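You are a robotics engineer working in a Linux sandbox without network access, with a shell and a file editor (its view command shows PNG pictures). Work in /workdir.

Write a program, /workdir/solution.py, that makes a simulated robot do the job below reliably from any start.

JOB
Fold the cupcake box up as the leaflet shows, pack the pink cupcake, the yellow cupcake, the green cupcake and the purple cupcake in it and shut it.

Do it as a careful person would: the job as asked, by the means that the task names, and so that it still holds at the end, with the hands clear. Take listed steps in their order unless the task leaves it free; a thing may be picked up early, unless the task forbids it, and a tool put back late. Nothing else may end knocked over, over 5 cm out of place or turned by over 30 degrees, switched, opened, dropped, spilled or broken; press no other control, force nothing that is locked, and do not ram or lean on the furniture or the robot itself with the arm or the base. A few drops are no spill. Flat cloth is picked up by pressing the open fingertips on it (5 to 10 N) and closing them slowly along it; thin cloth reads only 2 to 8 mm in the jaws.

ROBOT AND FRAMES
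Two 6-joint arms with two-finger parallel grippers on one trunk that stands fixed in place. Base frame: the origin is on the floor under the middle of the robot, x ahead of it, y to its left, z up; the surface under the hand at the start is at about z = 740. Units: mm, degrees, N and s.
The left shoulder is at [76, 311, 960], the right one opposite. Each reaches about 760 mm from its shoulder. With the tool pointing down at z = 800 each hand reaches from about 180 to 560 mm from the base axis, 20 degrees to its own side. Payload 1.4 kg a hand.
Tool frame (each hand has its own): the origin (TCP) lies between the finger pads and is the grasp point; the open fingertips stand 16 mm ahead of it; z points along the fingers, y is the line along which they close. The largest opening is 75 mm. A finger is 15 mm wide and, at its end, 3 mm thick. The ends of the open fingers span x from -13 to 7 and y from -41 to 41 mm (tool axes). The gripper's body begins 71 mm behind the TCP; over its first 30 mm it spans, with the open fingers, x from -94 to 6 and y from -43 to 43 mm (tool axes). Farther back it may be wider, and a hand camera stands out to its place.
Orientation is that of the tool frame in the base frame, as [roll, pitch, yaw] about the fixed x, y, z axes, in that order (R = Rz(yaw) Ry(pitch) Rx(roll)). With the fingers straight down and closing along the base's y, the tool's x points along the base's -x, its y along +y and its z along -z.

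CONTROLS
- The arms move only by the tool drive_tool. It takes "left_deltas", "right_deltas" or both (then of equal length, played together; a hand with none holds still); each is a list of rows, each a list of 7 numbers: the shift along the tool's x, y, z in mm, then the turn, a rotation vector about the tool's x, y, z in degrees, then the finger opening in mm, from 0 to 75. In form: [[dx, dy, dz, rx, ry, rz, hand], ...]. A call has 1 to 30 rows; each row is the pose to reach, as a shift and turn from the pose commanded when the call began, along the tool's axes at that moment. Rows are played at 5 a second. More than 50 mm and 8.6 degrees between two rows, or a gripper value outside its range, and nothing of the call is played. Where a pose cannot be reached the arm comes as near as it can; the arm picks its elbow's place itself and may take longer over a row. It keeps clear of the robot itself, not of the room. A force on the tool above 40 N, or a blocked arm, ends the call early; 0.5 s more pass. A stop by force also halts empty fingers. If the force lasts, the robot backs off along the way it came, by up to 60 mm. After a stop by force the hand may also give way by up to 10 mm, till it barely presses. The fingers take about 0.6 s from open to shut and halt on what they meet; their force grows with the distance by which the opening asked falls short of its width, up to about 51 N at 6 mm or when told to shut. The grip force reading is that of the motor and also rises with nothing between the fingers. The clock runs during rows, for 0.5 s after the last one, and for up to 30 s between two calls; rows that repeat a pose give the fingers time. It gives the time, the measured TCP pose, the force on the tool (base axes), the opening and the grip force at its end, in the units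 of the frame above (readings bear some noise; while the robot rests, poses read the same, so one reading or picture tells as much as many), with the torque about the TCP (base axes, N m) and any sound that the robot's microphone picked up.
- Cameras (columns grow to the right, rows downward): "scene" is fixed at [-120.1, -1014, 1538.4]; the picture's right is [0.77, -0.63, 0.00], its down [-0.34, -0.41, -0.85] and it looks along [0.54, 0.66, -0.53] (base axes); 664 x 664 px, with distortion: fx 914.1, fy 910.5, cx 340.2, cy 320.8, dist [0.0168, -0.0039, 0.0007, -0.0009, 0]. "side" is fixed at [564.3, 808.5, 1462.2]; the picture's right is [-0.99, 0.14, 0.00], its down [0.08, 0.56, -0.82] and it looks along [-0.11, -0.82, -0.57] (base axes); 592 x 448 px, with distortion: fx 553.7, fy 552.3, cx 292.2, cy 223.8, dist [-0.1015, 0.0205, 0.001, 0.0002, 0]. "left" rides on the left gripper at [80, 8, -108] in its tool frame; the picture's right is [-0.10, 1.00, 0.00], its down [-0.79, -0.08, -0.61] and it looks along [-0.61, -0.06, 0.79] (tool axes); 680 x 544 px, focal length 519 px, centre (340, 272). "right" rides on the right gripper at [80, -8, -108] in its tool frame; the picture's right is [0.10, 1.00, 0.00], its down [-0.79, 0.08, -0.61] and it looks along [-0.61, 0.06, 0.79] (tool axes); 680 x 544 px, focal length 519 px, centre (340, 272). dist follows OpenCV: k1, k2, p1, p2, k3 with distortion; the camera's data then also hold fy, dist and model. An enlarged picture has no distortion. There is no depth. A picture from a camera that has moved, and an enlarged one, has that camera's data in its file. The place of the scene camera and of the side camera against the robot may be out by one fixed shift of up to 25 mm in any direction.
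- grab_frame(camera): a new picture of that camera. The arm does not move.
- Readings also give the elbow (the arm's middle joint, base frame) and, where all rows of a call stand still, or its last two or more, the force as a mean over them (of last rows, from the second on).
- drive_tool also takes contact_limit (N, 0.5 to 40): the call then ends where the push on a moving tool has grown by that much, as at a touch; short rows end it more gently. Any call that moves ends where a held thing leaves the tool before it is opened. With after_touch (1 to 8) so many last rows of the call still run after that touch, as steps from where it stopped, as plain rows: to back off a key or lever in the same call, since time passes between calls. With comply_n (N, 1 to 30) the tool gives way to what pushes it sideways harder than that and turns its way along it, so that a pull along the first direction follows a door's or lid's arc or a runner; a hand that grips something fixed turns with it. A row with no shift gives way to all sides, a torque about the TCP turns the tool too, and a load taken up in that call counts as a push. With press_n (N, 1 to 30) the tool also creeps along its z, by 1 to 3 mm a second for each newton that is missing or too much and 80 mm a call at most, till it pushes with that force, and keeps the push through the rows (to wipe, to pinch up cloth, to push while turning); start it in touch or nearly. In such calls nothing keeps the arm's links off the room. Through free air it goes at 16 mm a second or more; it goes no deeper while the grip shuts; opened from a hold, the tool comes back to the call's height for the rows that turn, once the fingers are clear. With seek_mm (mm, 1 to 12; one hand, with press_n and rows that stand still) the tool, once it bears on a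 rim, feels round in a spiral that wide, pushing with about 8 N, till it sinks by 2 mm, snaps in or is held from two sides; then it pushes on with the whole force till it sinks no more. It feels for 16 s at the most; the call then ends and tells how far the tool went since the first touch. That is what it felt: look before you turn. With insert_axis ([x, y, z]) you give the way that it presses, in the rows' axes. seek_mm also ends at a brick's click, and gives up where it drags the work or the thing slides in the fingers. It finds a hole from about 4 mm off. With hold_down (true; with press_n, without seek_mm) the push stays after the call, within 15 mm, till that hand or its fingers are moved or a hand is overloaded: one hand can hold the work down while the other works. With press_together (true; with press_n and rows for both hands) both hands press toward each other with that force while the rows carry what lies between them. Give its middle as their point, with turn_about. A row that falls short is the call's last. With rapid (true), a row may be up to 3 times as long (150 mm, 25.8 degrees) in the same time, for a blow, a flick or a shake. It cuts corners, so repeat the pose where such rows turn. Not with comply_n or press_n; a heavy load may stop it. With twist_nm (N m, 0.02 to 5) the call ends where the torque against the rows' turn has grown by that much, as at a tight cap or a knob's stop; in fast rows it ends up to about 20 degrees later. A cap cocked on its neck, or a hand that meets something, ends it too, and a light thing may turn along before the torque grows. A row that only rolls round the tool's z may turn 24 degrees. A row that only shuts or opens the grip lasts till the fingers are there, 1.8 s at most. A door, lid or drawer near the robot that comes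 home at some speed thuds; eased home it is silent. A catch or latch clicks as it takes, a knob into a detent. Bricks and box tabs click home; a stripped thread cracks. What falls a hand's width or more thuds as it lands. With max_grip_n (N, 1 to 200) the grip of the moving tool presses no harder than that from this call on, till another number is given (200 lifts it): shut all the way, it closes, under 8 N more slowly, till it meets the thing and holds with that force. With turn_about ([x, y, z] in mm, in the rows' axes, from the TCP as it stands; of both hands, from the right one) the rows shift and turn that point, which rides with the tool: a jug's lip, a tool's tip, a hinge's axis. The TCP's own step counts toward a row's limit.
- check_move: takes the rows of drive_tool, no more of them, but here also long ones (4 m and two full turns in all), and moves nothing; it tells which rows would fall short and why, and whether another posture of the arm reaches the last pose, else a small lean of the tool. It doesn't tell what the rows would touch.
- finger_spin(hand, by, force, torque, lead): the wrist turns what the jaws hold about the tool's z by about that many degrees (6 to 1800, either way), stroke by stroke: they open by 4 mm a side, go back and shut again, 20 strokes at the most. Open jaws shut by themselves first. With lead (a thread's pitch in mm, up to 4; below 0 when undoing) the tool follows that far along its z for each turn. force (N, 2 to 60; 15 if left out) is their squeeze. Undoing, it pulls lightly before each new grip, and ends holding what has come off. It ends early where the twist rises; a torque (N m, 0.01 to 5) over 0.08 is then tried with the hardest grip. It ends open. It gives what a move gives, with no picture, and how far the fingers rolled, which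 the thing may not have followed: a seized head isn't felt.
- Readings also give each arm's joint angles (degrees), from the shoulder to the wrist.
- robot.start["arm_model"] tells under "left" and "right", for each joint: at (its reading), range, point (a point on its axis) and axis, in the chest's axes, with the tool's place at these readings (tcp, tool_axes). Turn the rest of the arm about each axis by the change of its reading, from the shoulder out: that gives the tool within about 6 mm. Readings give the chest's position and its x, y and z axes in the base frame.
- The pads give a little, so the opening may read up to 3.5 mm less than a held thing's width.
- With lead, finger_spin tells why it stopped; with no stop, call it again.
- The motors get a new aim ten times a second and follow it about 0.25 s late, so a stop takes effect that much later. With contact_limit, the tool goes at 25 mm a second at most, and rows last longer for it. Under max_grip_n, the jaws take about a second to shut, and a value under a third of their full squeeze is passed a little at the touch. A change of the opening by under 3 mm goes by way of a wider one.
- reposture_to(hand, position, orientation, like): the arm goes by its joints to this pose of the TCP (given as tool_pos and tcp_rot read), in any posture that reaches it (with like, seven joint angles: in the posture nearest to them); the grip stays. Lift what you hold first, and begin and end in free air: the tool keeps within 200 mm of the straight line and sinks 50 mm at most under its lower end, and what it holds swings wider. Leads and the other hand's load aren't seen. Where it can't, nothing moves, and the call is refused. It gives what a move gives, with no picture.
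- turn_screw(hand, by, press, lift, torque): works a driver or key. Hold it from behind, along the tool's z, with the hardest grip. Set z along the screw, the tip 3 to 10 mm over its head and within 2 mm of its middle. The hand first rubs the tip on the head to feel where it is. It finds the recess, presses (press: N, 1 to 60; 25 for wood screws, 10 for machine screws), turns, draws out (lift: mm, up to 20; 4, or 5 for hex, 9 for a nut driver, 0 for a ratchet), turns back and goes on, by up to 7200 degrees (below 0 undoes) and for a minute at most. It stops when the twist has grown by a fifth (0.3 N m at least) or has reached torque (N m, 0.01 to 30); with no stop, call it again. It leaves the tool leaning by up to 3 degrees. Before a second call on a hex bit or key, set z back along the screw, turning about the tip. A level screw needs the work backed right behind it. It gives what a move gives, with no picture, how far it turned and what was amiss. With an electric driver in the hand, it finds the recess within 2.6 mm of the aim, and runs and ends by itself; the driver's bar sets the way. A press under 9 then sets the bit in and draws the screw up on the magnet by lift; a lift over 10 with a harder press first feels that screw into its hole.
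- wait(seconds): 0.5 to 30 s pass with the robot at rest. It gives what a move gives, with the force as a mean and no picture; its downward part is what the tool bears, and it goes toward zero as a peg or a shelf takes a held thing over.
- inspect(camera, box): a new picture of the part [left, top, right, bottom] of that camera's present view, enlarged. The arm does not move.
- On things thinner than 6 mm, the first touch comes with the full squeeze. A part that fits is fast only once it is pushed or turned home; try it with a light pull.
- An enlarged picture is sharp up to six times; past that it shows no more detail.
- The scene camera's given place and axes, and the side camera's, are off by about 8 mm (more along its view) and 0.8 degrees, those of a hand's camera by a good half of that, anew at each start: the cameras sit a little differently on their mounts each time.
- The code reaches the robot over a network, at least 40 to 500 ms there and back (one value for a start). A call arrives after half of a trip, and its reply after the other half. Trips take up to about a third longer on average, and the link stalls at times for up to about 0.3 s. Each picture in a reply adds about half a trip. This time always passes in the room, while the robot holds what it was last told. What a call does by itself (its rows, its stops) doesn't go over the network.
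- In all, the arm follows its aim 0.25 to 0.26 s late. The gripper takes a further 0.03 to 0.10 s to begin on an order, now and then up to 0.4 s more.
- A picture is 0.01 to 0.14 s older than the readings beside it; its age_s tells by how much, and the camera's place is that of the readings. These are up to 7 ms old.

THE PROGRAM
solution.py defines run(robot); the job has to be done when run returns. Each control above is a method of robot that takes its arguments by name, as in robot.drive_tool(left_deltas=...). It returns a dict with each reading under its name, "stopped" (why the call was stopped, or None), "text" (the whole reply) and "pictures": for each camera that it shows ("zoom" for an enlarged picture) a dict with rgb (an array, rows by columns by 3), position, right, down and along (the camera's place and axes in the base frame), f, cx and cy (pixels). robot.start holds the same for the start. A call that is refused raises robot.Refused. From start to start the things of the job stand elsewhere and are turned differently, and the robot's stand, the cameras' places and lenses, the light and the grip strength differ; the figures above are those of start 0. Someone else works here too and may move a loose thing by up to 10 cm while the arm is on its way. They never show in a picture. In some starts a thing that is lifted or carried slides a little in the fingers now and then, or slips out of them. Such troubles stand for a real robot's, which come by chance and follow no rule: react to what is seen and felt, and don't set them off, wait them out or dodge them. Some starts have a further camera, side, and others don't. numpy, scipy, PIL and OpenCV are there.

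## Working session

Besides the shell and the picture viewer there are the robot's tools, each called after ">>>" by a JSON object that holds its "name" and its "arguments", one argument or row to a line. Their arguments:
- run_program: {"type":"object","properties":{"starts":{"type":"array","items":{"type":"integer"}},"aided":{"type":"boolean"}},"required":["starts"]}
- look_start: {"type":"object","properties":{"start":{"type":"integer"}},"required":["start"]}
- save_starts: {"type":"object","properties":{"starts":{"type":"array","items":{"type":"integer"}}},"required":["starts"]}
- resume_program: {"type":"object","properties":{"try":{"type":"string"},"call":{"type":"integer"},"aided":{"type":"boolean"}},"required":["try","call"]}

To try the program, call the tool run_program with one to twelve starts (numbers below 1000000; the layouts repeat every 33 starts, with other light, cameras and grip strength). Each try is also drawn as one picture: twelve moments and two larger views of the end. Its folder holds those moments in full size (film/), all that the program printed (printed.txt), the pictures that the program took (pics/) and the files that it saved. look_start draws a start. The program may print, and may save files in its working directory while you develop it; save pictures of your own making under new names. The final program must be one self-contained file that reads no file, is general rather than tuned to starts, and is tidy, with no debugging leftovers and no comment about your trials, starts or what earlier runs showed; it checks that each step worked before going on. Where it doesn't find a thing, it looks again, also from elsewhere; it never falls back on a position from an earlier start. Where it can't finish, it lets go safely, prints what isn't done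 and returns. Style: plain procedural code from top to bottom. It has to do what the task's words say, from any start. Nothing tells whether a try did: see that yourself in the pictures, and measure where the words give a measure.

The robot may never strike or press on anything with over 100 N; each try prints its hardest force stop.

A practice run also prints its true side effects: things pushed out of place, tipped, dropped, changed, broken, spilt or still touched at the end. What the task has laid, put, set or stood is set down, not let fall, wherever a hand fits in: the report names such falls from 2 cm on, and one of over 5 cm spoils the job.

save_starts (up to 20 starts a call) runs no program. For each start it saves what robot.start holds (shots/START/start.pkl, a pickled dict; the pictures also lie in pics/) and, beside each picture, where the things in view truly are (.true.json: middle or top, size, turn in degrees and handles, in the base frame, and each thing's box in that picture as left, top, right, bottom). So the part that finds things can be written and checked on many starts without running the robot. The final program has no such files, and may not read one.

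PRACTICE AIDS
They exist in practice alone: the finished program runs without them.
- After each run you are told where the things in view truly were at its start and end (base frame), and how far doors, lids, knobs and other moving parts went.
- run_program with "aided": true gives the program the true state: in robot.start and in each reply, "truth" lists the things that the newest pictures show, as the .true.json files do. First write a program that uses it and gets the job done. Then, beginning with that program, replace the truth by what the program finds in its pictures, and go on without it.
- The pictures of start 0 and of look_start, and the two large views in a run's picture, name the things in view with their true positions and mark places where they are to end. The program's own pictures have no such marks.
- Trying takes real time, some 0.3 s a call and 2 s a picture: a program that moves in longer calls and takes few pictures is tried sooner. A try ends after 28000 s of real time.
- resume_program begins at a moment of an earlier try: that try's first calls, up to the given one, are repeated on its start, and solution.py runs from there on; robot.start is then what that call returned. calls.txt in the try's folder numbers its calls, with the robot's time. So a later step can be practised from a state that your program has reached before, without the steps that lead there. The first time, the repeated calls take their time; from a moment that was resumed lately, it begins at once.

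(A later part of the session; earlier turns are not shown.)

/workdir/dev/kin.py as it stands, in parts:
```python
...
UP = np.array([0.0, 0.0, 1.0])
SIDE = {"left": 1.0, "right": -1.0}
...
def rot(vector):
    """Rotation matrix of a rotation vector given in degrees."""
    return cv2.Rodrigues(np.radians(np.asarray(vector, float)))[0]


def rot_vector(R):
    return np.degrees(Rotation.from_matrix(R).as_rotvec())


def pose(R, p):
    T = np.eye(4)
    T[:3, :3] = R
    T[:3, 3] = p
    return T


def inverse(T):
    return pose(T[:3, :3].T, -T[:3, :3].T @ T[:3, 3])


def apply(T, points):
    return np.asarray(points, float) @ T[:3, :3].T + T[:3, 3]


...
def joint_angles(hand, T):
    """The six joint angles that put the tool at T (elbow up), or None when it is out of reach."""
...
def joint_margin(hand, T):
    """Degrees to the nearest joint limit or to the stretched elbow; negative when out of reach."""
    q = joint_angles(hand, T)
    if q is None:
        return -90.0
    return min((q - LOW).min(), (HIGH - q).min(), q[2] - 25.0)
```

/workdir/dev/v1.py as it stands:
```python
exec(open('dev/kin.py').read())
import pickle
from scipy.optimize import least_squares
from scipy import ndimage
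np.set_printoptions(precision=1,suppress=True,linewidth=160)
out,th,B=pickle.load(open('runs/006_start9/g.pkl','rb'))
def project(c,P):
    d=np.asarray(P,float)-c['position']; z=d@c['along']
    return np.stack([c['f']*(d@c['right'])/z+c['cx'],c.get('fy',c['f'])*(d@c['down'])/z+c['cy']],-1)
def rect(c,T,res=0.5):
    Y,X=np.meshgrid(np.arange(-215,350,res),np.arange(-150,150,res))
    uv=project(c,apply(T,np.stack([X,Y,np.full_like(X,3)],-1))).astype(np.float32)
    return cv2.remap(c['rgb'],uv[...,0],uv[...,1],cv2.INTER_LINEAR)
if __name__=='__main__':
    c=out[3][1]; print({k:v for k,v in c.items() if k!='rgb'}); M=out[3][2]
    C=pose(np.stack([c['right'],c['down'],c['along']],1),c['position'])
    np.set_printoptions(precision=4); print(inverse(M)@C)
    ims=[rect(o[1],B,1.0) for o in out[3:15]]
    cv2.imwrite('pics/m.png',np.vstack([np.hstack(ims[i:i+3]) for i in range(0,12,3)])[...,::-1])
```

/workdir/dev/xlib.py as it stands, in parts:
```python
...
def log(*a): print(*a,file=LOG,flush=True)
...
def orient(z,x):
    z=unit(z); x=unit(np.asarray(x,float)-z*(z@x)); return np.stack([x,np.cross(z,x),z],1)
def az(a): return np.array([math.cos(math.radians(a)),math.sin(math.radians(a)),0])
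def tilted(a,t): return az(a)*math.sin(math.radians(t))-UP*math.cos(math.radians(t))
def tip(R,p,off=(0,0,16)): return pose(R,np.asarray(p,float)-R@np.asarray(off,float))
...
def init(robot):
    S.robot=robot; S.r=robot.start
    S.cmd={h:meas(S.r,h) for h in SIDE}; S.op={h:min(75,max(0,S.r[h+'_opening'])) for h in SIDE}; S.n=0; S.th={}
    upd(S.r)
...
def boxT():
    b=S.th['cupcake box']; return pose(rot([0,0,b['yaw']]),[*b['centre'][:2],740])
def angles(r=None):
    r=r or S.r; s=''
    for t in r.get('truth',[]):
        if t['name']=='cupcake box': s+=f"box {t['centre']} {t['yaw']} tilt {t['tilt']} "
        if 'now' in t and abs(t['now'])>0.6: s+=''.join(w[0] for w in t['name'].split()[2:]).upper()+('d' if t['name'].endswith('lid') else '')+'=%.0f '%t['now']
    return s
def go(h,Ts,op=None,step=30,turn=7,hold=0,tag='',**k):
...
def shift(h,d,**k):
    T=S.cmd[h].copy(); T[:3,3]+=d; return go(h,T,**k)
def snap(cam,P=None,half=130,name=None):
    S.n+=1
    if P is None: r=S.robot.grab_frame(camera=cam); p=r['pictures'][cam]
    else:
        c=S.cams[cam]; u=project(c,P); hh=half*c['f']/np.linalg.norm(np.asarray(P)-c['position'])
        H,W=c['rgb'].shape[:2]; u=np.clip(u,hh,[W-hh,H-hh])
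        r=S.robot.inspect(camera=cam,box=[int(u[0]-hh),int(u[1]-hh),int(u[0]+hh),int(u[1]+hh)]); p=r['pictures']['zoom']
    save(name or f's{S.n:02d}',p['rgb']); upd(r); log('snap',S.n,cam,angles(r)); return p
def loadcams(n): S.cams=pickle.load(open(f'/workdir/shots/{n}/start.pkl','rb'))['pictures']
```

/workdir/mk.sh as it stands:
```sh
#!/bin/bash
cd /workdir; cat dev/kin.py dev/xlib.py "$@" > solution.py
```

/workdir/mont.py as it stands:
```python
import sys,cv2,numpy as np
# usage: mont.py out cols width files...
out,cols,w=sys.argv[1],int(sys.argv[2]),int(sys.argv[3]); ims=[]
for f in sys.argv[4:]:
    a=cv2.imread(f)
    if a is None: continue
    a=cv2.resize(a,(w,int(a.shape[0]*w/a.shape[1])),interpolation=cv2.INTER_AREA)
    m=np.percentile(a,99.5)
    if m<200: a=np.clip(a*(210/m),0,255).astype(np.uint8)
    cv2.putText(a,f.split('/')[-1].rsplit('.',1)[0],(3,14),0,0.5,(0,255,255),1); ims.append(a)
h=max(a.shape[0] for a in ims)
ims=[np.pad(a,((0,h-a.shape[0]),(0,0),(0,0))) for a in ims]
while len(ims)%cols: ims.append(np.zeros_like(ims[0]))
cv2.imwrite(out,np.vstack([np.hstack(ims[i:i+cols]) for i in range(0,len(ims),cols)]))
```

View /workdir/pics/m.png

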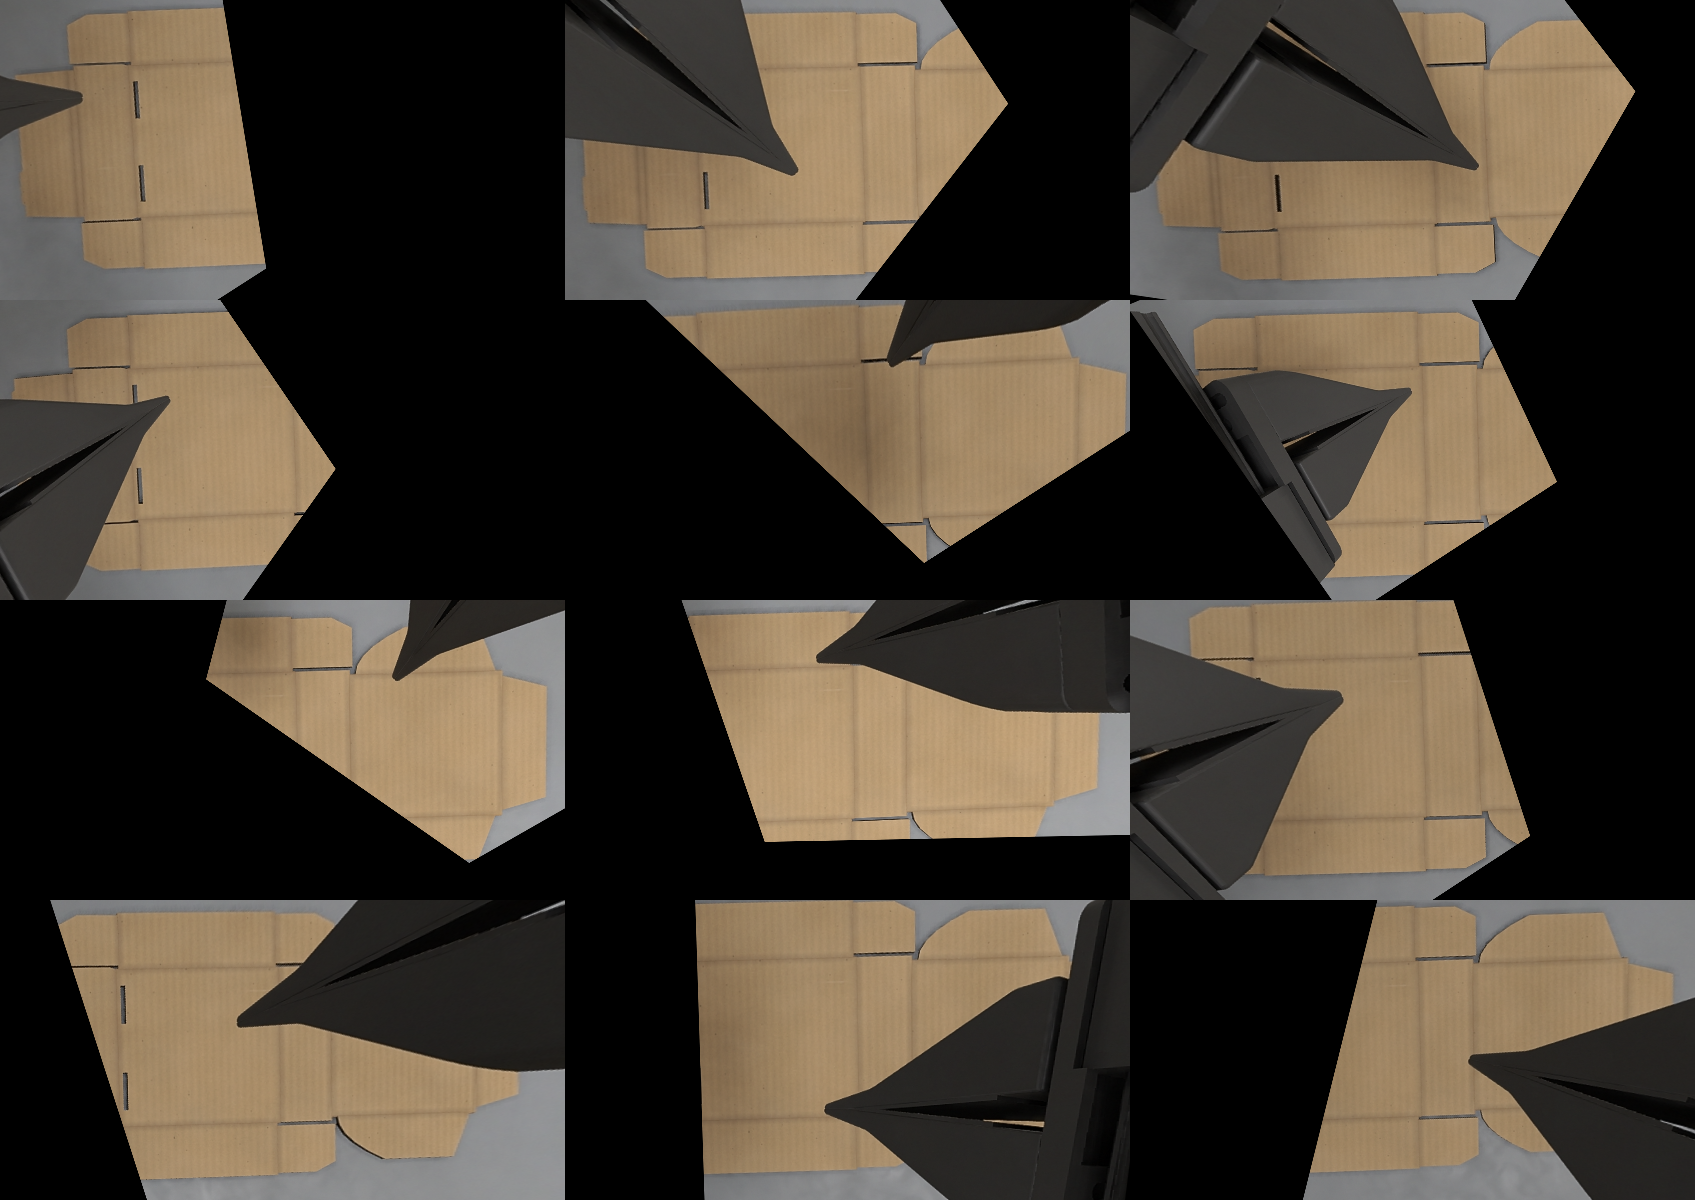

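```bash
cd /workdir; cat > dev/v2.py <<'EOF'
exec(open('dev/v1.py').read().split("if __name__")[0])
half=[(0,-193.8),(24,-193.8),(26,-196.5),(58,-196.5),(60,-193.8),(72,-193.8),(74,-141.4),None,(79,-137),(117,-137),(128,-119),(128,-78),(130,-78),(130,78),(128,78),(128,119),(117,137),(79,137),None,(72,140),(90,146),(105,162),(119,187),(119,265),(72,283),(72,288),(66,288),(55,332.5),(0,332.5)]
def samples(half):
    P=[];N=[];I=[]
    for sg in (1,-1):
        for i,(a,b) in enumerate(zip(half,half[1:])):
            if a is None or b is None: continue
            a=np.array(a,float);b=np.array(b,float);L=np.linalg.norm(b-a)
            if L<9: continue
            t=(b-a)/L; n=np.array([t[1],-t[0]])
            for u in np.arange(3,L-2,3.): P.append([*(a+t*u)*[sg,1],3]); N.append([*n*[sg,1],0]); I.append(i)
    return np.array(P),np.array(N),np.array(I)
def cam(c,C): return dict(c,position=C[:3,3],right=C[:3,0],down=C[:3,1],along=C[:3,2])
def fit(c,P,N):
    C=inverse(B)@pose(np.stack([c['right'],c['down'],c['along']],1),c['position'])
    im=cv2.GaussianBlur(c['rgb'].astype(np.float32),(0,0),0.7); br=im[...,0]-im[...,2]; val=im.mean(-1)
    for rad in (40,25,12,6,4,4):
        k=cam(c,C); u=project(k,P); t=project(k,P+np.cross(N,UP))-u; t/=np.linalg.norm(t,axis=1)[:,None]
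        n=np.stack([t[:,1],-t[:,0]],1); n*=np.sign(((project(k,P+N)-u)*n).sum(1))[:,None]
        s=np.arange(-rad-3,rad+3.1,.5); q=(u[:,None]+s[None,:,None]*n[:,None]-0.5).astype(np.float32)
        a=cv2.remap(br,q[...,0],q[...,1],cv2.INTER_LINEAR,borderValue=np.nan); v=cv2.remap(val,q[...,0],q[...,1],cv2.INTER_LINEAR)
        g=np.nan_to_num(a[:,:-4]-a[:,4:])[:,4:-4]; vo=np.maximum(v[:,12:],0); g=np.where(vo>85,g,0) if rad>12 else g
        j=g.argmax(1); ok=(g.max(1)>20)&(j>0)&(j<g.shape[1]-1)&(np.take_along_axis(v,np.minimum(j[:,None]+12,v.shape[1]-1),1)[:,0]>70)
        i=np.arange(len(j)); jj=np.clip(j,1,g.shape[1]-2); y0,y1,y2=g[i,jj-1],g[i,jj],g[i,jj+1]
        off=s[6:-6][jj]+.25*(y0-y2)/np.minimum(y0-2*y1+y2,-1e-6)
        tgt=u+off[:,None]*n
        def f(x): return np.r_[((project(cam(c,C@pose(rot(x[:3]),x[3:])),P[ok])-tgt[ok])*n[ok]).sum(1),x[:3]*.3,x[3:]*.05]
        x=least_squares(f,np.zeros(6),loss='cauchy',f_scale=max(rad/8,.6)).x; C=C@pose(rot(x[:3]),x[3:])
    return C,ok,tgt,n
if __name__=='__main__':
    P,N,I=samples(half); st=[]
    for o in out[3:]:
        C,ok,tgt,n=fit(o[1],P,N); k=cam(o[1],C)
        m=rect(k,np.eye(4),0.33).astype(np.float32); m[m.mean(-1)<75]=np.nan; st.append(m[450:]); st.append(m[::-1][449:-1] if len(m)%2==0 else m[::-1][450:])
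    import warnings; warnings.simplefilter('ignore')
    st=[s[:455] for s in st]
    m=np.nan_to_num(np.nanmedian(np.array(st),0)).astype(np.uint8)
    m=np.ascontiguousarray(m)
    for y in range(-210,350,10):
        X=int((y+215)/.33); cv2.line(m,(X,0),(X,8 if y%50 else 455),(0,0,255),1)
        if y%50==0: cv2.putText(m,str(y),(X+2,25),0,.45,(0,0,255))
    for x in range(0,150,10):
        Y=int((x+150)/.33)-450; cv2.line(m,(0,Y),(8 if x%50 else 2000,Y),(0,0,255),1)
    for p in half:
        if p: cv2.circle(m,(int((p[1]+215)/.33),int((p[0]+150)/.33)-450),2,(255,0,0),-1)
    cv2.imwrite('pics/m.png',m[...,::-1])
EOF
python3 dev/v2.py
```

```text
(no output)
```

View /workdir/pics/m.png

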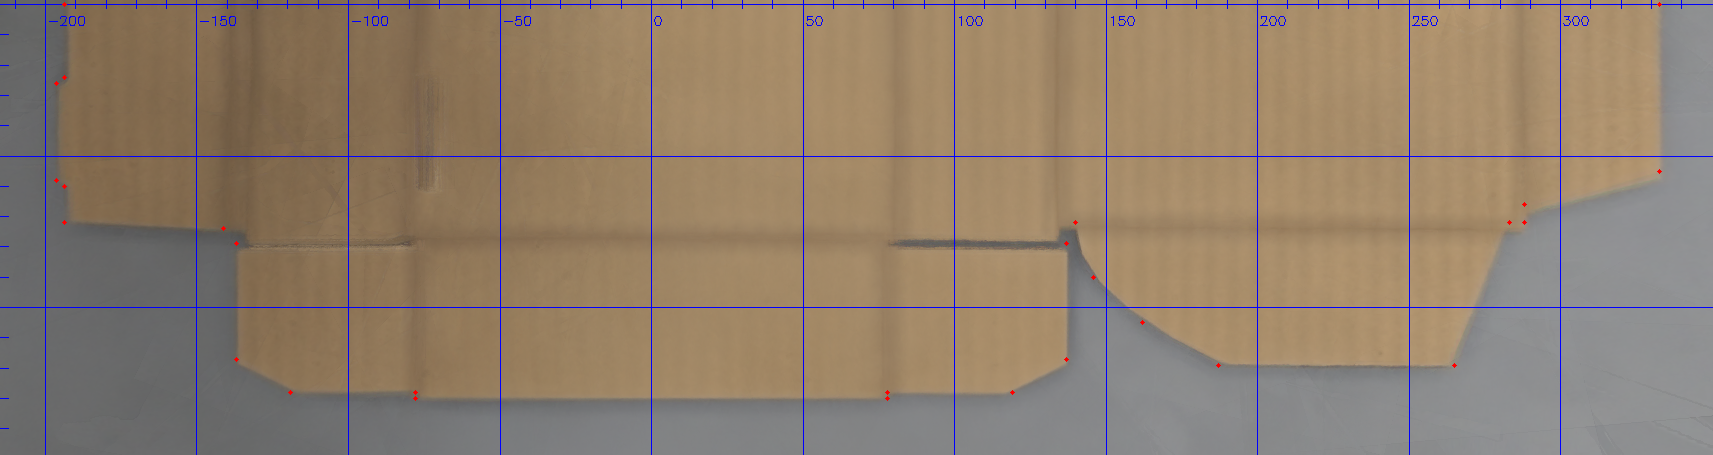

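```bash
cd /workdir; cat > dev/v3.py <<'EOF'
exec(open('dev/v2.py').read().split("if __name__")[0])
half=[(0,-192.8),(24,-192.8),(26,-195.7),(58,-195.7),(60,-192.8),(71.5,-192.8),(74.5,-141.4),None,(80,-137.5),(118,-137.5),(128.2,-119),(128.2,-78),(130,-78),(130,78),(128.2,78),(128.2,119),(118,137.5),(80,137.5),None,(73,140),(82.5,142),(92,148),(101,158),(110,171),(119,189),(119,265),(74,281),(72,288),(69,288),(57.5,333.5),(0,333.5)]
P,N,I=samples(half)
F=[fit(o[1],P,N) for o in out[3:]]
segs=sorted(set(I)); 
U=np.zeros(len(P))
for i in segs:
    a=np.array(half[i]);b=np.array(half[i+1]); m=I==i; U[m]=(np.c_[abs(P[m,0]),P[m,1]]-a)@(b-a)/((b-a)@(b-a))
si=np.searchsorted(segs,I)
def f(x):
    d=x[:2*len(segs)].reshape(-1,2); Q=P+N*(d[si,0]*(1-U)+d[si,1]*U)[:,None]; r=[d.ravel()*.2,d[segs.index(12)]*30]
    for o,(C,ok,tgt,n),y in zip(out[3:],F,x[2*len(segs):].reshape(-1,6)):
        r.append(((project(cam(o[1],C@pose(rot(y[:3]),y[3:])),Q[ok])-tgt[ok])*n[ok]).sum(1)); r.append(y*.01)
    return np.concatenate(r)
s=least_squares(f,np.zeros(2*len(segs)+6*len(F)),loss='cauchy',f_scale=.4)
for i,d in zip(segs,s.x[:2*len(segs)].reshape(-1,2)): print(half[i],half[i+1],d)
print('med',np.median(abs(s.fun)))
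Cs=[B@F[i][0]@pose(rot(y[:3]),y[3:]) for i,y in enumerate(s.x[2*len(segs):].reshape(-1,6))]
data=[]
for o,C,ff in zip(out[3:],Cs,F):
    c=o[1]; C0=pose(np.stack([c['right'],c['down'],c['along']],1),c['position']); M=o[2]
    Tt=C@inverse(C0)@M
    print(ff[1].sum(),np.array(o[3]),'tip err',apply(Tt,[0,0,16])-apply(M,[0,0,16]),'rot(tool)',rot_vector(M[:3,:3].T@Tt[:3,:3]),'cmd',np.round(joint_angles('right',o[4])-joint_angles('right',M),1))
    data.append((M,C,C0,o[4],ff[1].sum()))
pickle.dump(data,open('dev/cal9.pkl','wb'))
EOF
python3 dev/v3.py
```

```text
Traceback (most recent call last):
  File "/workdir/dev/v3.py", line 1, in <module>
    exec(open('dev/v2.py').read().split("if __name__")[0])
    ~~~~^^^^^^^^^^^^^^^^^^^^^^^^^^^^^^^^^^^^^^^^^^^^^^^^^^
  File "<string>", line 1
    exec(open('dev/v1.py').read().split("
                                        ^
SyntaxError: unterminated string literal (detected at line 1)
```

```bash
cd /workdir; sed -i '1s/.*/exec(open("dev\/v2.py").read().rsplit("if __name__",1)[0])/' dev/v3.py; time python3 dev/v3.py
```

```text
(0, -192.8) (24, -192.8) [0.9 0.9]
(26, -195.7) (58, -195.7) [1. 1.]
(60, -192.8) (71.5, -192.8) [0.9 0.9]
(71.5, -192.8) (74.5, -141.4) [-0.3 -0.4]
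(80, -137.5) (118, -137.5) [1.7 1.7]
(118, -137.5) (128.2, -119) [0.9 0. ]
(128.2, -119) (128.2, -78) [-0.  -0.2]
(130, -78) (130, 78) [ 0. -0.]
(128.2, 78) (128.2, 119) [-0.2 -0.1]
(128.2, 119) (118, 137.5) [-0.4  0.5]
(118, 137.5) (80, 137.5) [0.9 0.9]
(73, 140) (82.5, 142) [-1.1 -1.2]
(82.5, 142) (92, 148) [-1.4 -1.8]
(92, 148) (101, 158) [-1.8 -1.8]
(101, 158) (110, 171) [-1.8 -2.3]
(110, 171) (119, 189) [-2.2 -2.2]
(119, 189) (119, 265) [-1.5 -1.5]
(119, 265) (74, 281) [-1.2  0.4]
(69, 288) (57.5, 333.5) [-1.2 -1.7]
(57.5, 333.5) (0, 333.5) [-0.   0.1]
med 0.060380176753835696
188 [  4.7  31.2   0.   65.5  78.   78.2 -84.8] tip err [-4.8 -0.5  0.1] rot(tool) [-1.7  0.7  2.6] cmd [ 0.   1.  -1.9  1.4 -0.4 -0.5]
201 [  3.1  20.8   0.   85.   80.2  90.1 -42.1] tip err [-0.2  5.4  1.9] rot(tool) [-0.7  1.6  1.6] cmd [-0.4 -0.2 -0.3  0.3  0.2  0.2]
216 [-11.6  20.5   0.  102.1  57.   89.8 -63.9] tip err [-2.9  8.   0.8] rot(tool) [-1.5  1.1  1.8] cmd [-0.1  0.4  0.1  0.  -0.2 -0.3]
141 [  15.6   42.     0.    68.6   68.2   92.8 -101.2] tip err [-4.3 -3.3 -0.2] rot(tool) [-1.9 -0.   2. ] cmd [ 0.2  0.5 -0.5  0.5  0.2 -0.3]
141 [-23.6   7.5   0.  121.3  35.6  62.5  24.1] tip err [ 3.1  4.3 -0.4] rot(tool) [1.6 1.5 2.9] cmd [-0.5 -0.5  0.5 -0.3 -0.1  0.1]
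147 [ 19.1  24.8   0.  112.2  29.6 118.6 -92.8] tip err [-3.5 -2.4 -3.8] rot(tool) [-2.   0.4  0.8] cmd [-0.1 -0.3  0.5 -0.5  0.1 -0.3]
164 [-6.6 38.7  0.  69.9 73.3 96.4 37.3] tip err [3.  1.3 0.1] rot(tool) [2.  1.4 1.5] cmd [-0.2 -0.4  0.4 -0.4 -0.1  0.5]
120 [ 4.7 30.3  0.  82.  59.8 84.3 82.5] tip err [ 2.7 -6.1 -2.1] rot(tool) [ 2.7 -0.6  2.3] cmd [ 0.5 -1.1  0.8 -0.3  0.   0.6]
184 [ 15.6 -23.4   0.  141.   26.7 105.8 -89.1] tip err [-4.1  1.1 -8.7] rot(tool) [-1.8  0.7  1.1] cmd [-0.3 -0.2  0.  -0.  -0.1 -0.5]
241 [ 31.3   1.    0.  114.   50.5 103.9 104.5] tip err [ 5.1 -8.6 -1.8] rot(tool) [ 2.4 -1.6  1.4] cmd [ 0.3 -0.3  0.3 -0.  -0.   0.5]
203 [ -5.6  -2.2   0.  114.6  61.4  71.5  91.1] tip err [ 2.3 -2.  -2.7] rot(tool) [ 2.4 -0.8  2.5] cmd [ 0.4  0.5 -0.9  0.6 -0.1  0.3]
215 [ -0.2   8.5   0.   99.4  63.6  87.4 110.5] tip err [ 0.  -5.7 -2.6] rot(tool) [ 2.2 -1.4  2.2] cmd [-0.1  0.8 -1.1  0.4  0.1 -0. ]
151 [-20.   -6.7   0.  158.5 -11.7  87.9 -83.5] tip err [-2.6  9.4 -8.9] rot(tool) [-2.1  0.7  2.1] cmd [-0.6  0.2  0.1 -0.2 -0.5 -0.6]
143 [  2.1  21.7   0.  107.6  51.5  85.3 -84.3] tip err [-4.5  1.9  0.9] rot(tool) [-1.5  0.6  2.2] cmd [ 0.3  0.3  0.2 -0.3 -0.2 -0.1]
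165 [  5.4  17.6   0.  119.2  37.   70.5  19.4] tip err [3.7 0.  0.3] rot(tool) [1.8 1.4 2.8] cmd [ 0.2 -1.   0.7 -0.1 -0.2  0.4]
147 [ -3.7   6.4   0.  131.7  29.9  74.7  54.3] tip err [ 2.9  0.1 -1.6] rot(tool) [2.4 0.6 2.3] cmd [-0.1 -0.7  0.4 -0.   0.3  0.5]
134 [ -1.6  39.4   0.   68.7  77.5  63.1 -22.2] tip err [3.5 1.4 2.7] rot(tool) [0.3 1.5 2.8] cmd [-0.   0.3 -0.2  0.1 -0.1 -0.2]
185 [-4.7 17.1  0.  99.7 71.5 98.9 31.9] tip err [4.2 2.8 1.3] rot(tool) [1.5 1.4 1.4] cmd [-0.1 -0.3  0.4  0.   0.4  0.5]
68 [-26.   54.1   0.   56.4  67.4  88.4  77.4] tip err [-0.2  1.6 -1.6] rot(tool) [2.7 0.2 1.8] cmd [-0.2  0.4 -0.6  0.8 -0.4  0.2]
153 [-0.6 29.3  0.  82.6 64.1 78.7  2.6] tip err [2.6 0.7 0.8] rot(tool) [1.  2.  2.5] cmd [ 0.2 -0.6  0.9 -0.2 -0.2 -0.1]
186 [-23.9  18.1   0.  122.6  48.6  52.4  46.7] tip err [ 5.6  2.8 -0.4] rot(tool) [1.7 0.6 2.9] cmd [-0.8 -0.6  0.4 -0.1 -0.4 -0.2]
75 [-11.2  23.5   0.  111.8  37.7  66.5  33.9] tip err [ 4.   1.8 -1.2] rot(tool) [1.9 1.  3. ] cmd [ 0.1  0.2 -0.3 -0.2  0.3 -0.3]
156 [ -0.5  14.7   0.  102.1  51.3  71.2  24.6] tip err [ 3.   0.2 -0.1] rot(tool) [1.7 1.5 2.6] cmd [ 0.5 -0.1 -0.9  0.5  0.3 -0.1]
83 [  5.   24.4   0.  107.9  37.2  68.5  46. ] tip err [ 4.8 -2.  -1.1] rot(tool) [2.3 0.6 2.8] cmd [-0.   0.3  0.5 -0.5 -0.2  0.3]
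149 [ -7.7  19.8   0.  109.8  53.  117.3  18.9] tip err [3.4 4.4 0.2] rot(tool) [1.1 1.7 0.8] cmd [-0.4 -0.5  0.5 -0.4  0.4 -0.5]
212 [ 5.7 18.5  0.  88.3 65.8 89.9 73.6] tip err [ 3.  -5.  -1.3] rot(tool) [ 2.8 -0.1  2.1] cmd [ 0.3 -1.   0.8 -0.5 -0.1  0.5]
real	0m12.860s
user	0m18.369s
sys	0m0.168s
```

```bash
cd /workdir; cat > dev/v4.py <<'EOF'
exec(open('dev/kin.py').read())
import pickle
from scipy.optimize import least_squares
np.set_printoptions(precision=2,suppress=True,linewidth=160)
def chain(hand,q):
    s=SIDE[hand]; a=math.radians(-s*q[0]); rad=np.array([math.cos(a),math.sin(a),0]); lat=np.array([-rad[1],rad[0],0])
    d=lambda t: rad*math.sin(math.radians(t))+UP*math.cos(math.radians(t))
    p0=np.array([60,300*s,960.]); p1=p0+20*rad; p2=p1+264*d(q[1]); p3=p2+252.2*d(q[1]+q[2]-13.75); pt=q[1]+q[2]+q[3]; p4=p3+74*d(pt)
    x0=d(pt+90); z=rot(x0*-s*(q[4]-90))@d(pt); x=rot(z*-s*q[5])@x0
    T=pose(np.stack([x,np.cross(z,x),z],1),p4+166.2*z+44.2*x)
    return T,[p0,p1,p2,p3,p4,p4],[-s*UP,lat,lat,lat,-s*x0,-s*z]
def grav(hand,q):
    T,p,ax=chain(hand,q)
    ms=[(1,1.3,(p[1]+p[2])/2+.2*(p[2]-p[1])),(2,1.0,(p[2]+p[3])/2),(3,.45,(p[3]+p[4])/2),(4,.4,p[4]+40*T[:3,2]),(5,.6,apply(T,[-40,0,-90]))]
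    return np.array([sum(ax[j]@np.cross((c-p[j])/1000,-UP*9.81*m) for k,m,c in ms if k>=j) for j in range(6)])
data=pickle.load(open('dev/cal9.pkl','rb'))
Q=[joint_angles('right',d[0]) for d in data]
print(abs(chain('right',Q[3])[0]-data[3][0]).max())
E=[joint_angles('right',d[3])-q for d,q in zip(data,Q)]
G=[grav('right',q) for q in Q]
X0=inverse(data[0][0])@data[0][2]
def res(x,mode):
    r=[]; X=X0@pose(rot(x[6:9]),x[9:12]); W=pose(rot([0,0,x[14]]),[x[12],x[13],0])
    for q,g,e,d in zip(Q,G,E,data):
        if d[4]<100: continue
        dq=x[:6]+(mode>0)*x[15:21]*g+(mode>1)*x[21:27]*np.tanh(g/.05)+(mode>2)*x[27:33]*np.tanh(e/.1)
        T=chain('right',q+dq)[0]; Tt=pose(np.eye(3),[437,-223,0])@W@pose(np.eye(3),[-437,223,0])@d[1]@inverse(X)
        r.append(np.r_[apply(Tt,[0,0,16])-apply(T,[0,0,16]),rot_vector(Tt[:3,:3]@T[:3,:3].T)*3])
    return np.array(r)
for mode in range(4):
    s=least_squares(lambda x:np.r_[res(x,mode).ravel(),x[:12]*.05,x[12:15]*2,x[15:]*.1],np.zeros(33)); x=s.x
    print(mode,'rms',res(x,mode).std(0),'\n off',x[:6],'he',x[6:12],'W',x[12:15],'\n g',x[15:21],'bl',x[21:27],'dir',x[27:33])
print(np.array(G).std(0),np.array(G).mean(0))
for s in range(8):
    st=pickle.load(open(f'shots/{s}/start.pkl','rb'))
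    for h in SIDE:
        c=st['pictures'][h]; M=pose(Rotation.from_euler('xyz',st[h+'_tcp_rot'],degrees=True).as_matrix(), st[h+'_tool_pos'])
        X=inverse(M)@pose(np.stack([c['right'],c['down'],c['along']],1),c['position']); print(s,h,X[:3,3],rot_vector(X[:3,:3]),st[h+'_opening'],end=' | ')
    print()
ims=[cv2.resize(pickle.load(open(f'shots/{s}/start.pkl','rb'))['pictures']['right']['rgb'][160:260,150:520],None,fx=1,fy=1) for s in range(12)]
for a in ims: a[:,45]=255; a[:,320]=255; a[23]=255; a[46]=255
cv2.imwrite('pics/m.png',np.vstack([np.hstack(ims[i:i+3]) for i in range(0,12,3)])[...,::-1])
EOF
time python3 dev/v4.py
```

```text
2.2737367544323206e-13
0 rms [0.98 1.9  1.06 0.53 0.47 0.42] 
 off [-0.22  0.78 -0.78  2.16  0.44  2.33] he [-0.14  0.27 -0.96  1.02  3.67  2.8 ] W [-4.03 -0.87  0.3 ] 
 g [0. 0. 0. 0. 0. 0.] bl [0. 0. 0. 0. 0. 0.] dir [0. 0. 0. 0. 0. 0.]
1 rms [0.77 2.03 0.48 0.49 0.73 0.42] 
 off [-0.19  1.5  -1.35  2.32  0.44  0.21] he [-0.09 -1.    0.65  5.23  3.42  3.34] W [-3.18 -0.71  0.41] 
 g [-0.   -0.07  0.02  0.54  0.01  3.94] bl [0. 0. 0. 0. 0. 0.] dir [0. 0. 0. 0. 0. 0.]
2 rms [0.72 1.92 0.5  0.52 0.74 0.45] 
 off [-0.19  1.28 -0.97  2.32  0.45  0.05] he [-0.08 -1.07  0.76  5.52  3.44  3.31] W [-3.13 -0.71  0.45] 
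 g [ 0.   -0.08 -0.01  0.23 -1.49  0.04] bl [ 0.    0.33 -0.24  0.14  0.34  0.35] dir [0. 0. 0. 0. 0. 0.]
3 rms [0.74 1.55 0.48 0.5  0.77 0.47] 
 off [-0.16  1.36 -1.34  2.43  0.49  0.13] he [-0.07 -1.05  0.81  5.47  3.05  3.55] W [-2.52 -0.57  0.39] 
 g [ 0.   -0.08  0.04  0.28 -1.07  0.02] bl [ 0.    0.34 -0.33  0.13  0.2   0.7 ] dir [-0.24 -0.02  0.02 -0.06  0.02 -0.06]
[0.   2.21 0.39 0.28 0.17 0.01] [ 0.    7.4   4.64  0.16  0.06 -0.  ]
0 left [  79.98    6.93 -107.47] [-28.57 -31.24  91.73] 74.9 | 0 right [  79.19   -7.32 -107.69] [-30.72 -27.58  81.05] 75.4 | 
1 left [  78.84    7.85 -107.36] [-28.46 -31.42  91.76] 74.9 | 1 right [  80.51   -7.34 -108.12] [-30.58 -27.68  81.02] 74.9 | 
2 left [  77.4     8.45 -104.54] [-28.49 -31.33  91.77] 75.2 | 2 right [  80.59   -8.53 -108.31] [-30.52 -27.68  81.05] 75.3 | 
3 left [  79.13    8.77 -107.25] [-28.3  -31.36  91.78] 75.2 | 3 right [  80.57   -8.46 -107.89] [-30.5  -27.71  81.12] 75.0 | 
4 left [  78.72    7.21 -107.45] [-28.36 -31.39  91.74] 75.0 | 4 right [  80.33   -7.25 -108.05] [-30.53 -27.74  81.05] 75.1 | 
5 left [  81.03    8.18 -107.18] [-28.57 -31.34  91.82] 75.0 | 5 right [  78.87   -8.62 -108.18] [-30.69 -27.68  81.12] 75.1 | 
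6 left [  78.48    8.12 -107.25] [-28.45 -31.44  91.75] 75.1 | 6 right [  80.73   -7.14 -107.96] [-30.65 -27.75  81.07] 74.8 | 
7 left [  79.15    7.25 -107.2 ] [-28.56 -31.39  91.76] 75.0 | 7 right [  80.09   -6.89 -108.05] [-30.64 -27.69  81.11] 75.3 | 
real	0m5.992s
user	0m6.075s
sys	0m0.068s
```

View /workdir/pics/m.png

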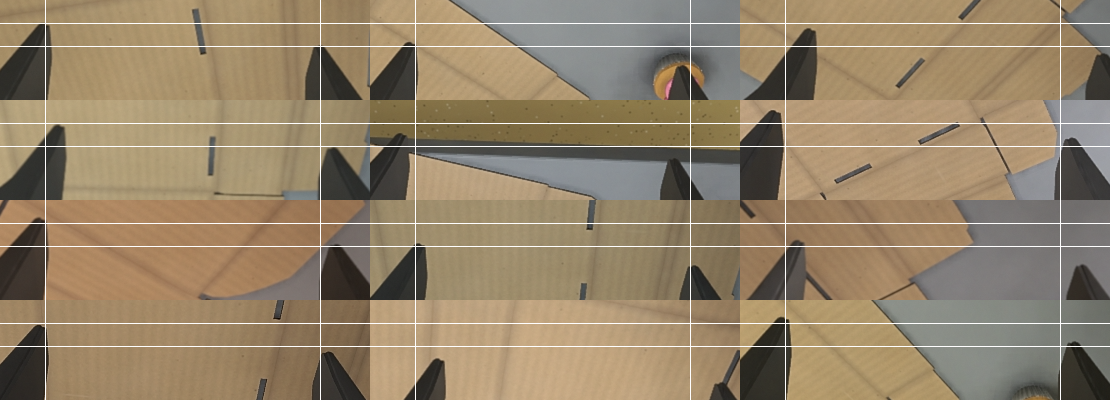

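```bash
cd /workdir
cat > dev/e2.py <<'EOF'
def run(robot):
    init(robot); loadcams(19); B=boxT(); b=lambda *p: apply(B,p); d=lambda *v: B[:3,:3]@np.array(v,float)
    go('left',pose(orient(-UP,az(180)),[300,150,950]),op=0)
    RL=orient(tilted(-70,35),az(200))
    T=tip(RL,b(10,-50,60)); log(joint_margin('left',T)); go('left',T)
    shift('left',[0,0,-70],contact_limit=4); shift('left',[0,0,-30],hold=2)
    R=orient(-UP*.97+d(1,0,0)*.26,d(0,1,0))
    T=tip(R,b(-148,40,60)); log(joint_margin('right',T)); go('right',pose(T[:3,:3],[420,-200,900]),op=0); go('right',T)
    shift('right',[0,0,-70],contact_limit=4); shift('right',[0,0,-3],hold=1)
    snap('side',b(-60,0,20),150); snap('right')
    for i in range(5): shift('right',d(9,0,0),hold=1)
    snap('right')
    for i in range(12):
        th=np.radians(i*8+4); shift('right',d(np.sin(th),0,np.cos(th))*7.4,hold=1)
        if i%4==3: snap('side',b(-60,0,20),150)
    snap('right')
    shift('right',d(-70,0,10),hold=2)
    for i in range(3): r=robot.wait(seconds=4); log(angles(r))
    snap('side',b(-60,0,20),150)
EOF
./mk.sh dev/e2.py
```

```text
(no output)
```

>>> {"name": "run_program", "arguments": {
  "starts": [19],
  "aided": true
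}}

```text
start 19: the program ran to its end; ended at 56 s after 37 calls; force stops 0; side effects: cake box is still touched; picture: runs/007_start19/film.png
truly, at the start (base frame, mm): cupcake box middle [367.0, -119.0, 741.0], turned -167.0 degrees; pink cupcake middle [401.0, 106.0, 761.0], turned -45.0 degrees; cupcake box inside top [367.0, -121.0, 743.0], turned -167.0 degrees; yellow cupcake middle [296.0, 183.0, 761.0], turned -137.0 degrees; green cupcake middle [505.0, 77.0, 761.0], turned -40.0 degrees; purple cupcake middle [370.0, 189.0, 761.0], turned -112.0 degrees; cupcake box right side middle [266.0, -142.0, 741.0], turned to -0.0 degrees (shut 90.0, open 0.0); cupcake box right front ear middle [243.0, -37.0, 741.0], turned to -0.0 degrees (shut 90.0, open 0.0); cupcake box right back ear middle [290.0, -247.0, 741.0], turned to 0.0 degrees (shut 90.0, open 0.0); cupcake box inner wall middle [330.0, 44.0, 741.0], turned to -0.0 degrees (shut 90.0, open 0.0); cupcake box front wall middle [343.0, -14.0, 741.0], turned to -0.0 degrees (shut 90.0, open 0.0); cupcake box back wall middle [391.0, -225.0, 741.0], turned to -0.0 degrees (shut 90.0, open 0.0); cupcake box wall top middle [336.0, 16.0, 741.0], turned to -0.0 degrees (shut 90.0, open 0.0); cupcake box left side middle [467.0, -96.0, 741.0], turned to -0.0 degrees (shut 90.0, open 0.0); cupcake box left front ear middle [443.0, 9.0, 741.0], turned to -0.0 degrees (shut 90.0, open 0.0); cupcake box left back ear middle [491.0, -201.0, 741.0], turned to 0.0 degrees (shut 90.0, open 0.0)
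truly, at the end (base frame, mm): cupcake box middle [375.0, -138.0, 741.0], turned -168.0 degrees; pink cupcake middle [401.0, 106.0, 761.0], turned -45.0 degrees; cupcake box inside top [376.0, -140.0, 743.0], turned -168.0 degrees; yellow cupcake middle [296.0, 183.0, 761.0], turned -137.0 degrees; green cupcake middle [505.0, 77.0, 761.0], turned -40.0 degrees; purple cupcake middle [370.0, 189.0, 761.0], turned -112.0 degrees; cupcake box front wall middle [352.0, -32.0, 741.0], turned to 0.0 degrees (shut 90.0, open 0.0); cupcake box wall top middle [346.0, -3.0, 742.0], turned to 0.0 degrees (shut 90.0, open 0.0); cupcake box right front ear middle [252.0, -55.0, 742.0], turned to 0.0 degrees (shut 90.0, open 0.0); cupcake box inner wall middle [340.0, 26.0, 742.0], turned to 0.0 degrees (shut 90.0, open 0.0); cupcake box right side middle [275.0, -160.0, 742.0], turned to 0.1 degrees (shut 90.0, open 0.0); cupcake box left front ear middle [453.0, -11.0, 742.0], turned to 0.0 degrees (shut 90.0, open 0.0); cupcake box left side middle [476.0, -116.0, 742.0], turned to 0.1 degrees (shut 90.0, open 0.0); cupcake box back wall middle [398.0, -244.0, 741.0], turned to 0.0 degrees (shut 90.0, open 0.0); cupcake box left back ear middle [499.0, -221.0, 742.0], turned to 0.3 degrees (shut 90.0, open 0.0); cupcake box right back ear middle [298.0, -265.0, 742.0], turned to 0.0 degrees (shut 90.0, open 0.0)
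truly, parts that move: cupcake box right side turns from 90 (shut) to 0 (open) degrees: -0 at the start, -0 to 0.1 on the way, 0.1 at the end; cupcake box right front ear turns from 90 (shut) to 0 (open) degrees: -0 at the start, -0 to -0 on the way, 0 at the end; cupcake box right back ear turns from 90 (shut) to 0 (open) degrees: 0 at the start, 0 to 0.1 on the way, 0 at the end; cupcake box inner wall turns from 90 (shut) to 0 (open) degrees: -0 at the start, -0 to -0 on the way, 0 at the end; cupcake box front wall turns from 90 (shut) to 0 (open) degrees: -0 at the start, -0 to -0 on the way, 0 at the end; cupcake box back wall turns from 90 (shut) to 0 (open) degrees: -0 at the start, -0 to -0 on the way, 0 at the end; cupcake box wall top turns from 90 (shut) to 0 (open) degrees: -0 at the start, -0 to -0 on the way, 0 at the end; cupcake box left side turns from 90 (shut) to 0 (open) degrees: -0 at the start, -0 to 0.1 on the way, 0.1 at the end
```

```bash
cd /workdir; d=$(ls -d runs/* | tail -1); cat $d/log.txt | sed 's/stopped in row.*tool ch[a-z ]*/STOP/; s/box \[//; s/\.0\b//g; s/  */ /g' | cut -c1-170; python3 mont.py pics/m.png 4 400 $d/s0[1-9].jpg
```

```text
 l t2 tip [300.6 150.6 935.2] err [0.5 0.6 1.2] [ 0.1 -0.2 -0.1] F [-0.6, 0.4, 0] op 0.1 367, -119, 741] -167 tilt 0 
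51.875783663459444
 l t4 tip [347.1 -70.9 806. ] err [1. 1.6 6. ] [ 0.1 -0.4 0. ] F [-1, 1.5, 0.1] op 0.1 367, -119, 741] -167 tilt 0 
 l t8 tip [346.4 -73.4 743.7] err [ 0.4 -0.8 0. ] [-0.3 -0.2 -0.3] F [-0.1, 0.2, 0.4] op 0.1 STOP[368, -122, 741] -167 tilt 0 
 l t9 tip [355. -88.3 741.7] err [ 8.6 -14.7 27.3] [-4.5 -2.3 -0.9] F [-1.4, 2.5, 8.2] op 0.1 375, -137, 741] -168 tilt 0 
-90
 r t13 tip [ 414.8 -198.8 885. ] err [-1.2 2.1 0.5] [ 0.2 -0.2 -0. ] F [-2.7, -0.9, -0.8] op 0.1 375, -137, 741] -168 tilt 0 
 r t14 tip [ 460.6 -169.8 848.2] err [-59.7 -45.2 48.2] [ 0.3 -0.5 -0.1] F [1.3, 0, 0.6] op 0.1 375, -137, 741] -168 tilt 0 
 r t18 tip [ 462.8 -167.8 778.7] err [-57.6 -43.1 48.7] [ 0.3 -0.8 -0. ] F [0.7, 0.1, -0.1] op 0.1 375, -137, 741] -168 tilt 0 
 r t19 tip [ 462.7 -167.4 776.2] err [-57.7 -42.7 49.2] [ 0.3 -0.8 -0. ] F [-0.2, 0.2, -0.4] op 0.1 375, -137, 741] -168 tilt 0 
snap 1 side 375, -137, 741] -168 tilt 0 
snap 2 right 375, -137, 741] -168 tilt 0 
 r t20 tip [ 451.1 -171.4 768.1] err [-60.3 -44.6 41. ] [-0.2 0.4 0.1] F [0.9, 0.4, -0.2] op 0.1 375, -137, 741] -168 tilt 0 
 r t22 tip [ 443.6 -172.8 770.1] err [-59.1 -44.1 43.1] [ 0. -0.1 0.1] F [1.3, -0.2, -0.7] op 0.1 375, -137, 741] -168 tilt 0 
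 r t23 tip [ 435.1 -175.7 769.7] err [-58.8 -44.9 42.7] [-0.1 -0. 0.1] F [1.6, 0.5, -1] op 0.1 375, -137, 741] -168 tilt 0 
 r t24 tip [ 426.3 -178.3 769.7] err [-58.9 -45.5 42.7] [-0.1 -0. 0.1] F [1.2, 1.1, 0] op 0.1 375, -137, 741] -168 tilt 0 
 r t25 tip [ 416.9 -179.9 770. ] err [-59.5 -45. 43. ] [-0.1 -0. 0.1] F [0.9, 1.1, -0.1] op 0.1 375, -137, 741] -168 tilt 0 
snap 3 right 375, -137, 741] -168 tilt 0 
 r t26 tip [ 416.4 -180.3 775.6] err [-59.5 -45.3 41.3] [-0.1 -0. 0.1] F [0, 0.2, 0.4] op 0.1 375, -137, 741] -168 tilt 0 
 r t28 tip [ 416.1 -179.9 783.8] err [-58.4 -44.7 42.2] [-0. -0.3 0.1] F [0.4, -0.4, -0.5] op 0.1 375, -137, 741] -168 tilt 0 
 r t29 tip [ 414.4 -180.5 791.2] err [-57.6 -44.7 42.7] [-0. -0.3 0.1] F [1.9, 0.4, -0.9] op 0.1 375, -138, 741] -168 tilt 0 
 r t30 tip [ 410.2 -181.7 798.1] err [-58.4 -45. 43. ] [-0. -0.3 0.2] F [1.1, 0.3, -0.1] op 0.1 375, -138, 741] -168 tilt 0 
snap 4 side 375, -138, 741] -168 tilt 0 
 r t31 tip [ 406.9 -182.1 803.9] err [-57.5 -44.5 42.9] [-0. -0.4 0.2] F [-0.9, -0.9, 0.1] op 0.1 375, -138, 741] -168 tilt 0 
 r t32 tip [ 402.2 -183.6 809.5] err [-57.2 -44.9 43.1] [-0. -0.4 0.2] F [0.2, -0.5, -1] op 0.1 375, -138, 741] -168 tilt 0 
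 r t33 tip [ 394.9 -185.3 813.7] err [-58.7 -45.2 42.8] [-0.2 -0.1 0.2] F [0.7, 0.6, 0.8] op 0.1 375, -138, 741] -168 tilt 0 
 r t34 tip [ 389.6 -186.8 818. ] err [-57.8 -45.2 43.4] [-0.1 -0.2 0.2] F [1.5, 1.2, 0.1] op 0.1 375, -138, 741] -168 tilt 0 
snap 5 side 375, -138, 741] -168 tilt 0 
 r t36 tip [ 382.5 -188.7 820.1] err [-58.2 -45.6 42.7] [-0.3 -0.2 0.2] F [1.2, 0.7, -0.4] op 0.1 375, -138, 741] -168 tilt 0 
 r t37 tip [ 376.2 -190.1 822.1] err [-57.5 -45.4 42.9] [-0.2 -0.3 0.2] F [1.1, 0.4, -0.5] op 0.1 375, -138, 741] -168 tilt 0 
 r t38 tip [ 369.2 -191.5 823.3] err [-57.3 -45.1 43.3] [-0.4 -0.2 0.1] F [1.4, -0.6, -0.7] op 0.1 375, -138, 741] -168 tilt 0 
 r t39 tip [ 361.6 -193.5 823.1] err [-57.7 -45.4 43.4] [-0.4 -0.2 0.2] F [0.4, -0.5, 0.3] op 0.1 375, -138, 741] -168 tilt 0 
snap 6 side 375, -138, 741] -168 tilt 0 
snap 7 right 375, -138, 741] -168 tilt 0 
 r t42 tip [ 428.1 -173.2 837.4] err [-59.5 -41. 47.7] [ 0.2 -0.7 -0. ] F [-1.1, -1.3, -0.4] op 0.1 375, -138, 741] -168 tilt 0 
375, -138, 741] -168 tilt 0 
375, -138, 741] -168 tilt 0 
375, -138, 741] -168 tilt 0 
snap 8 side 375, -138, 741] -168 tilt 0 
```

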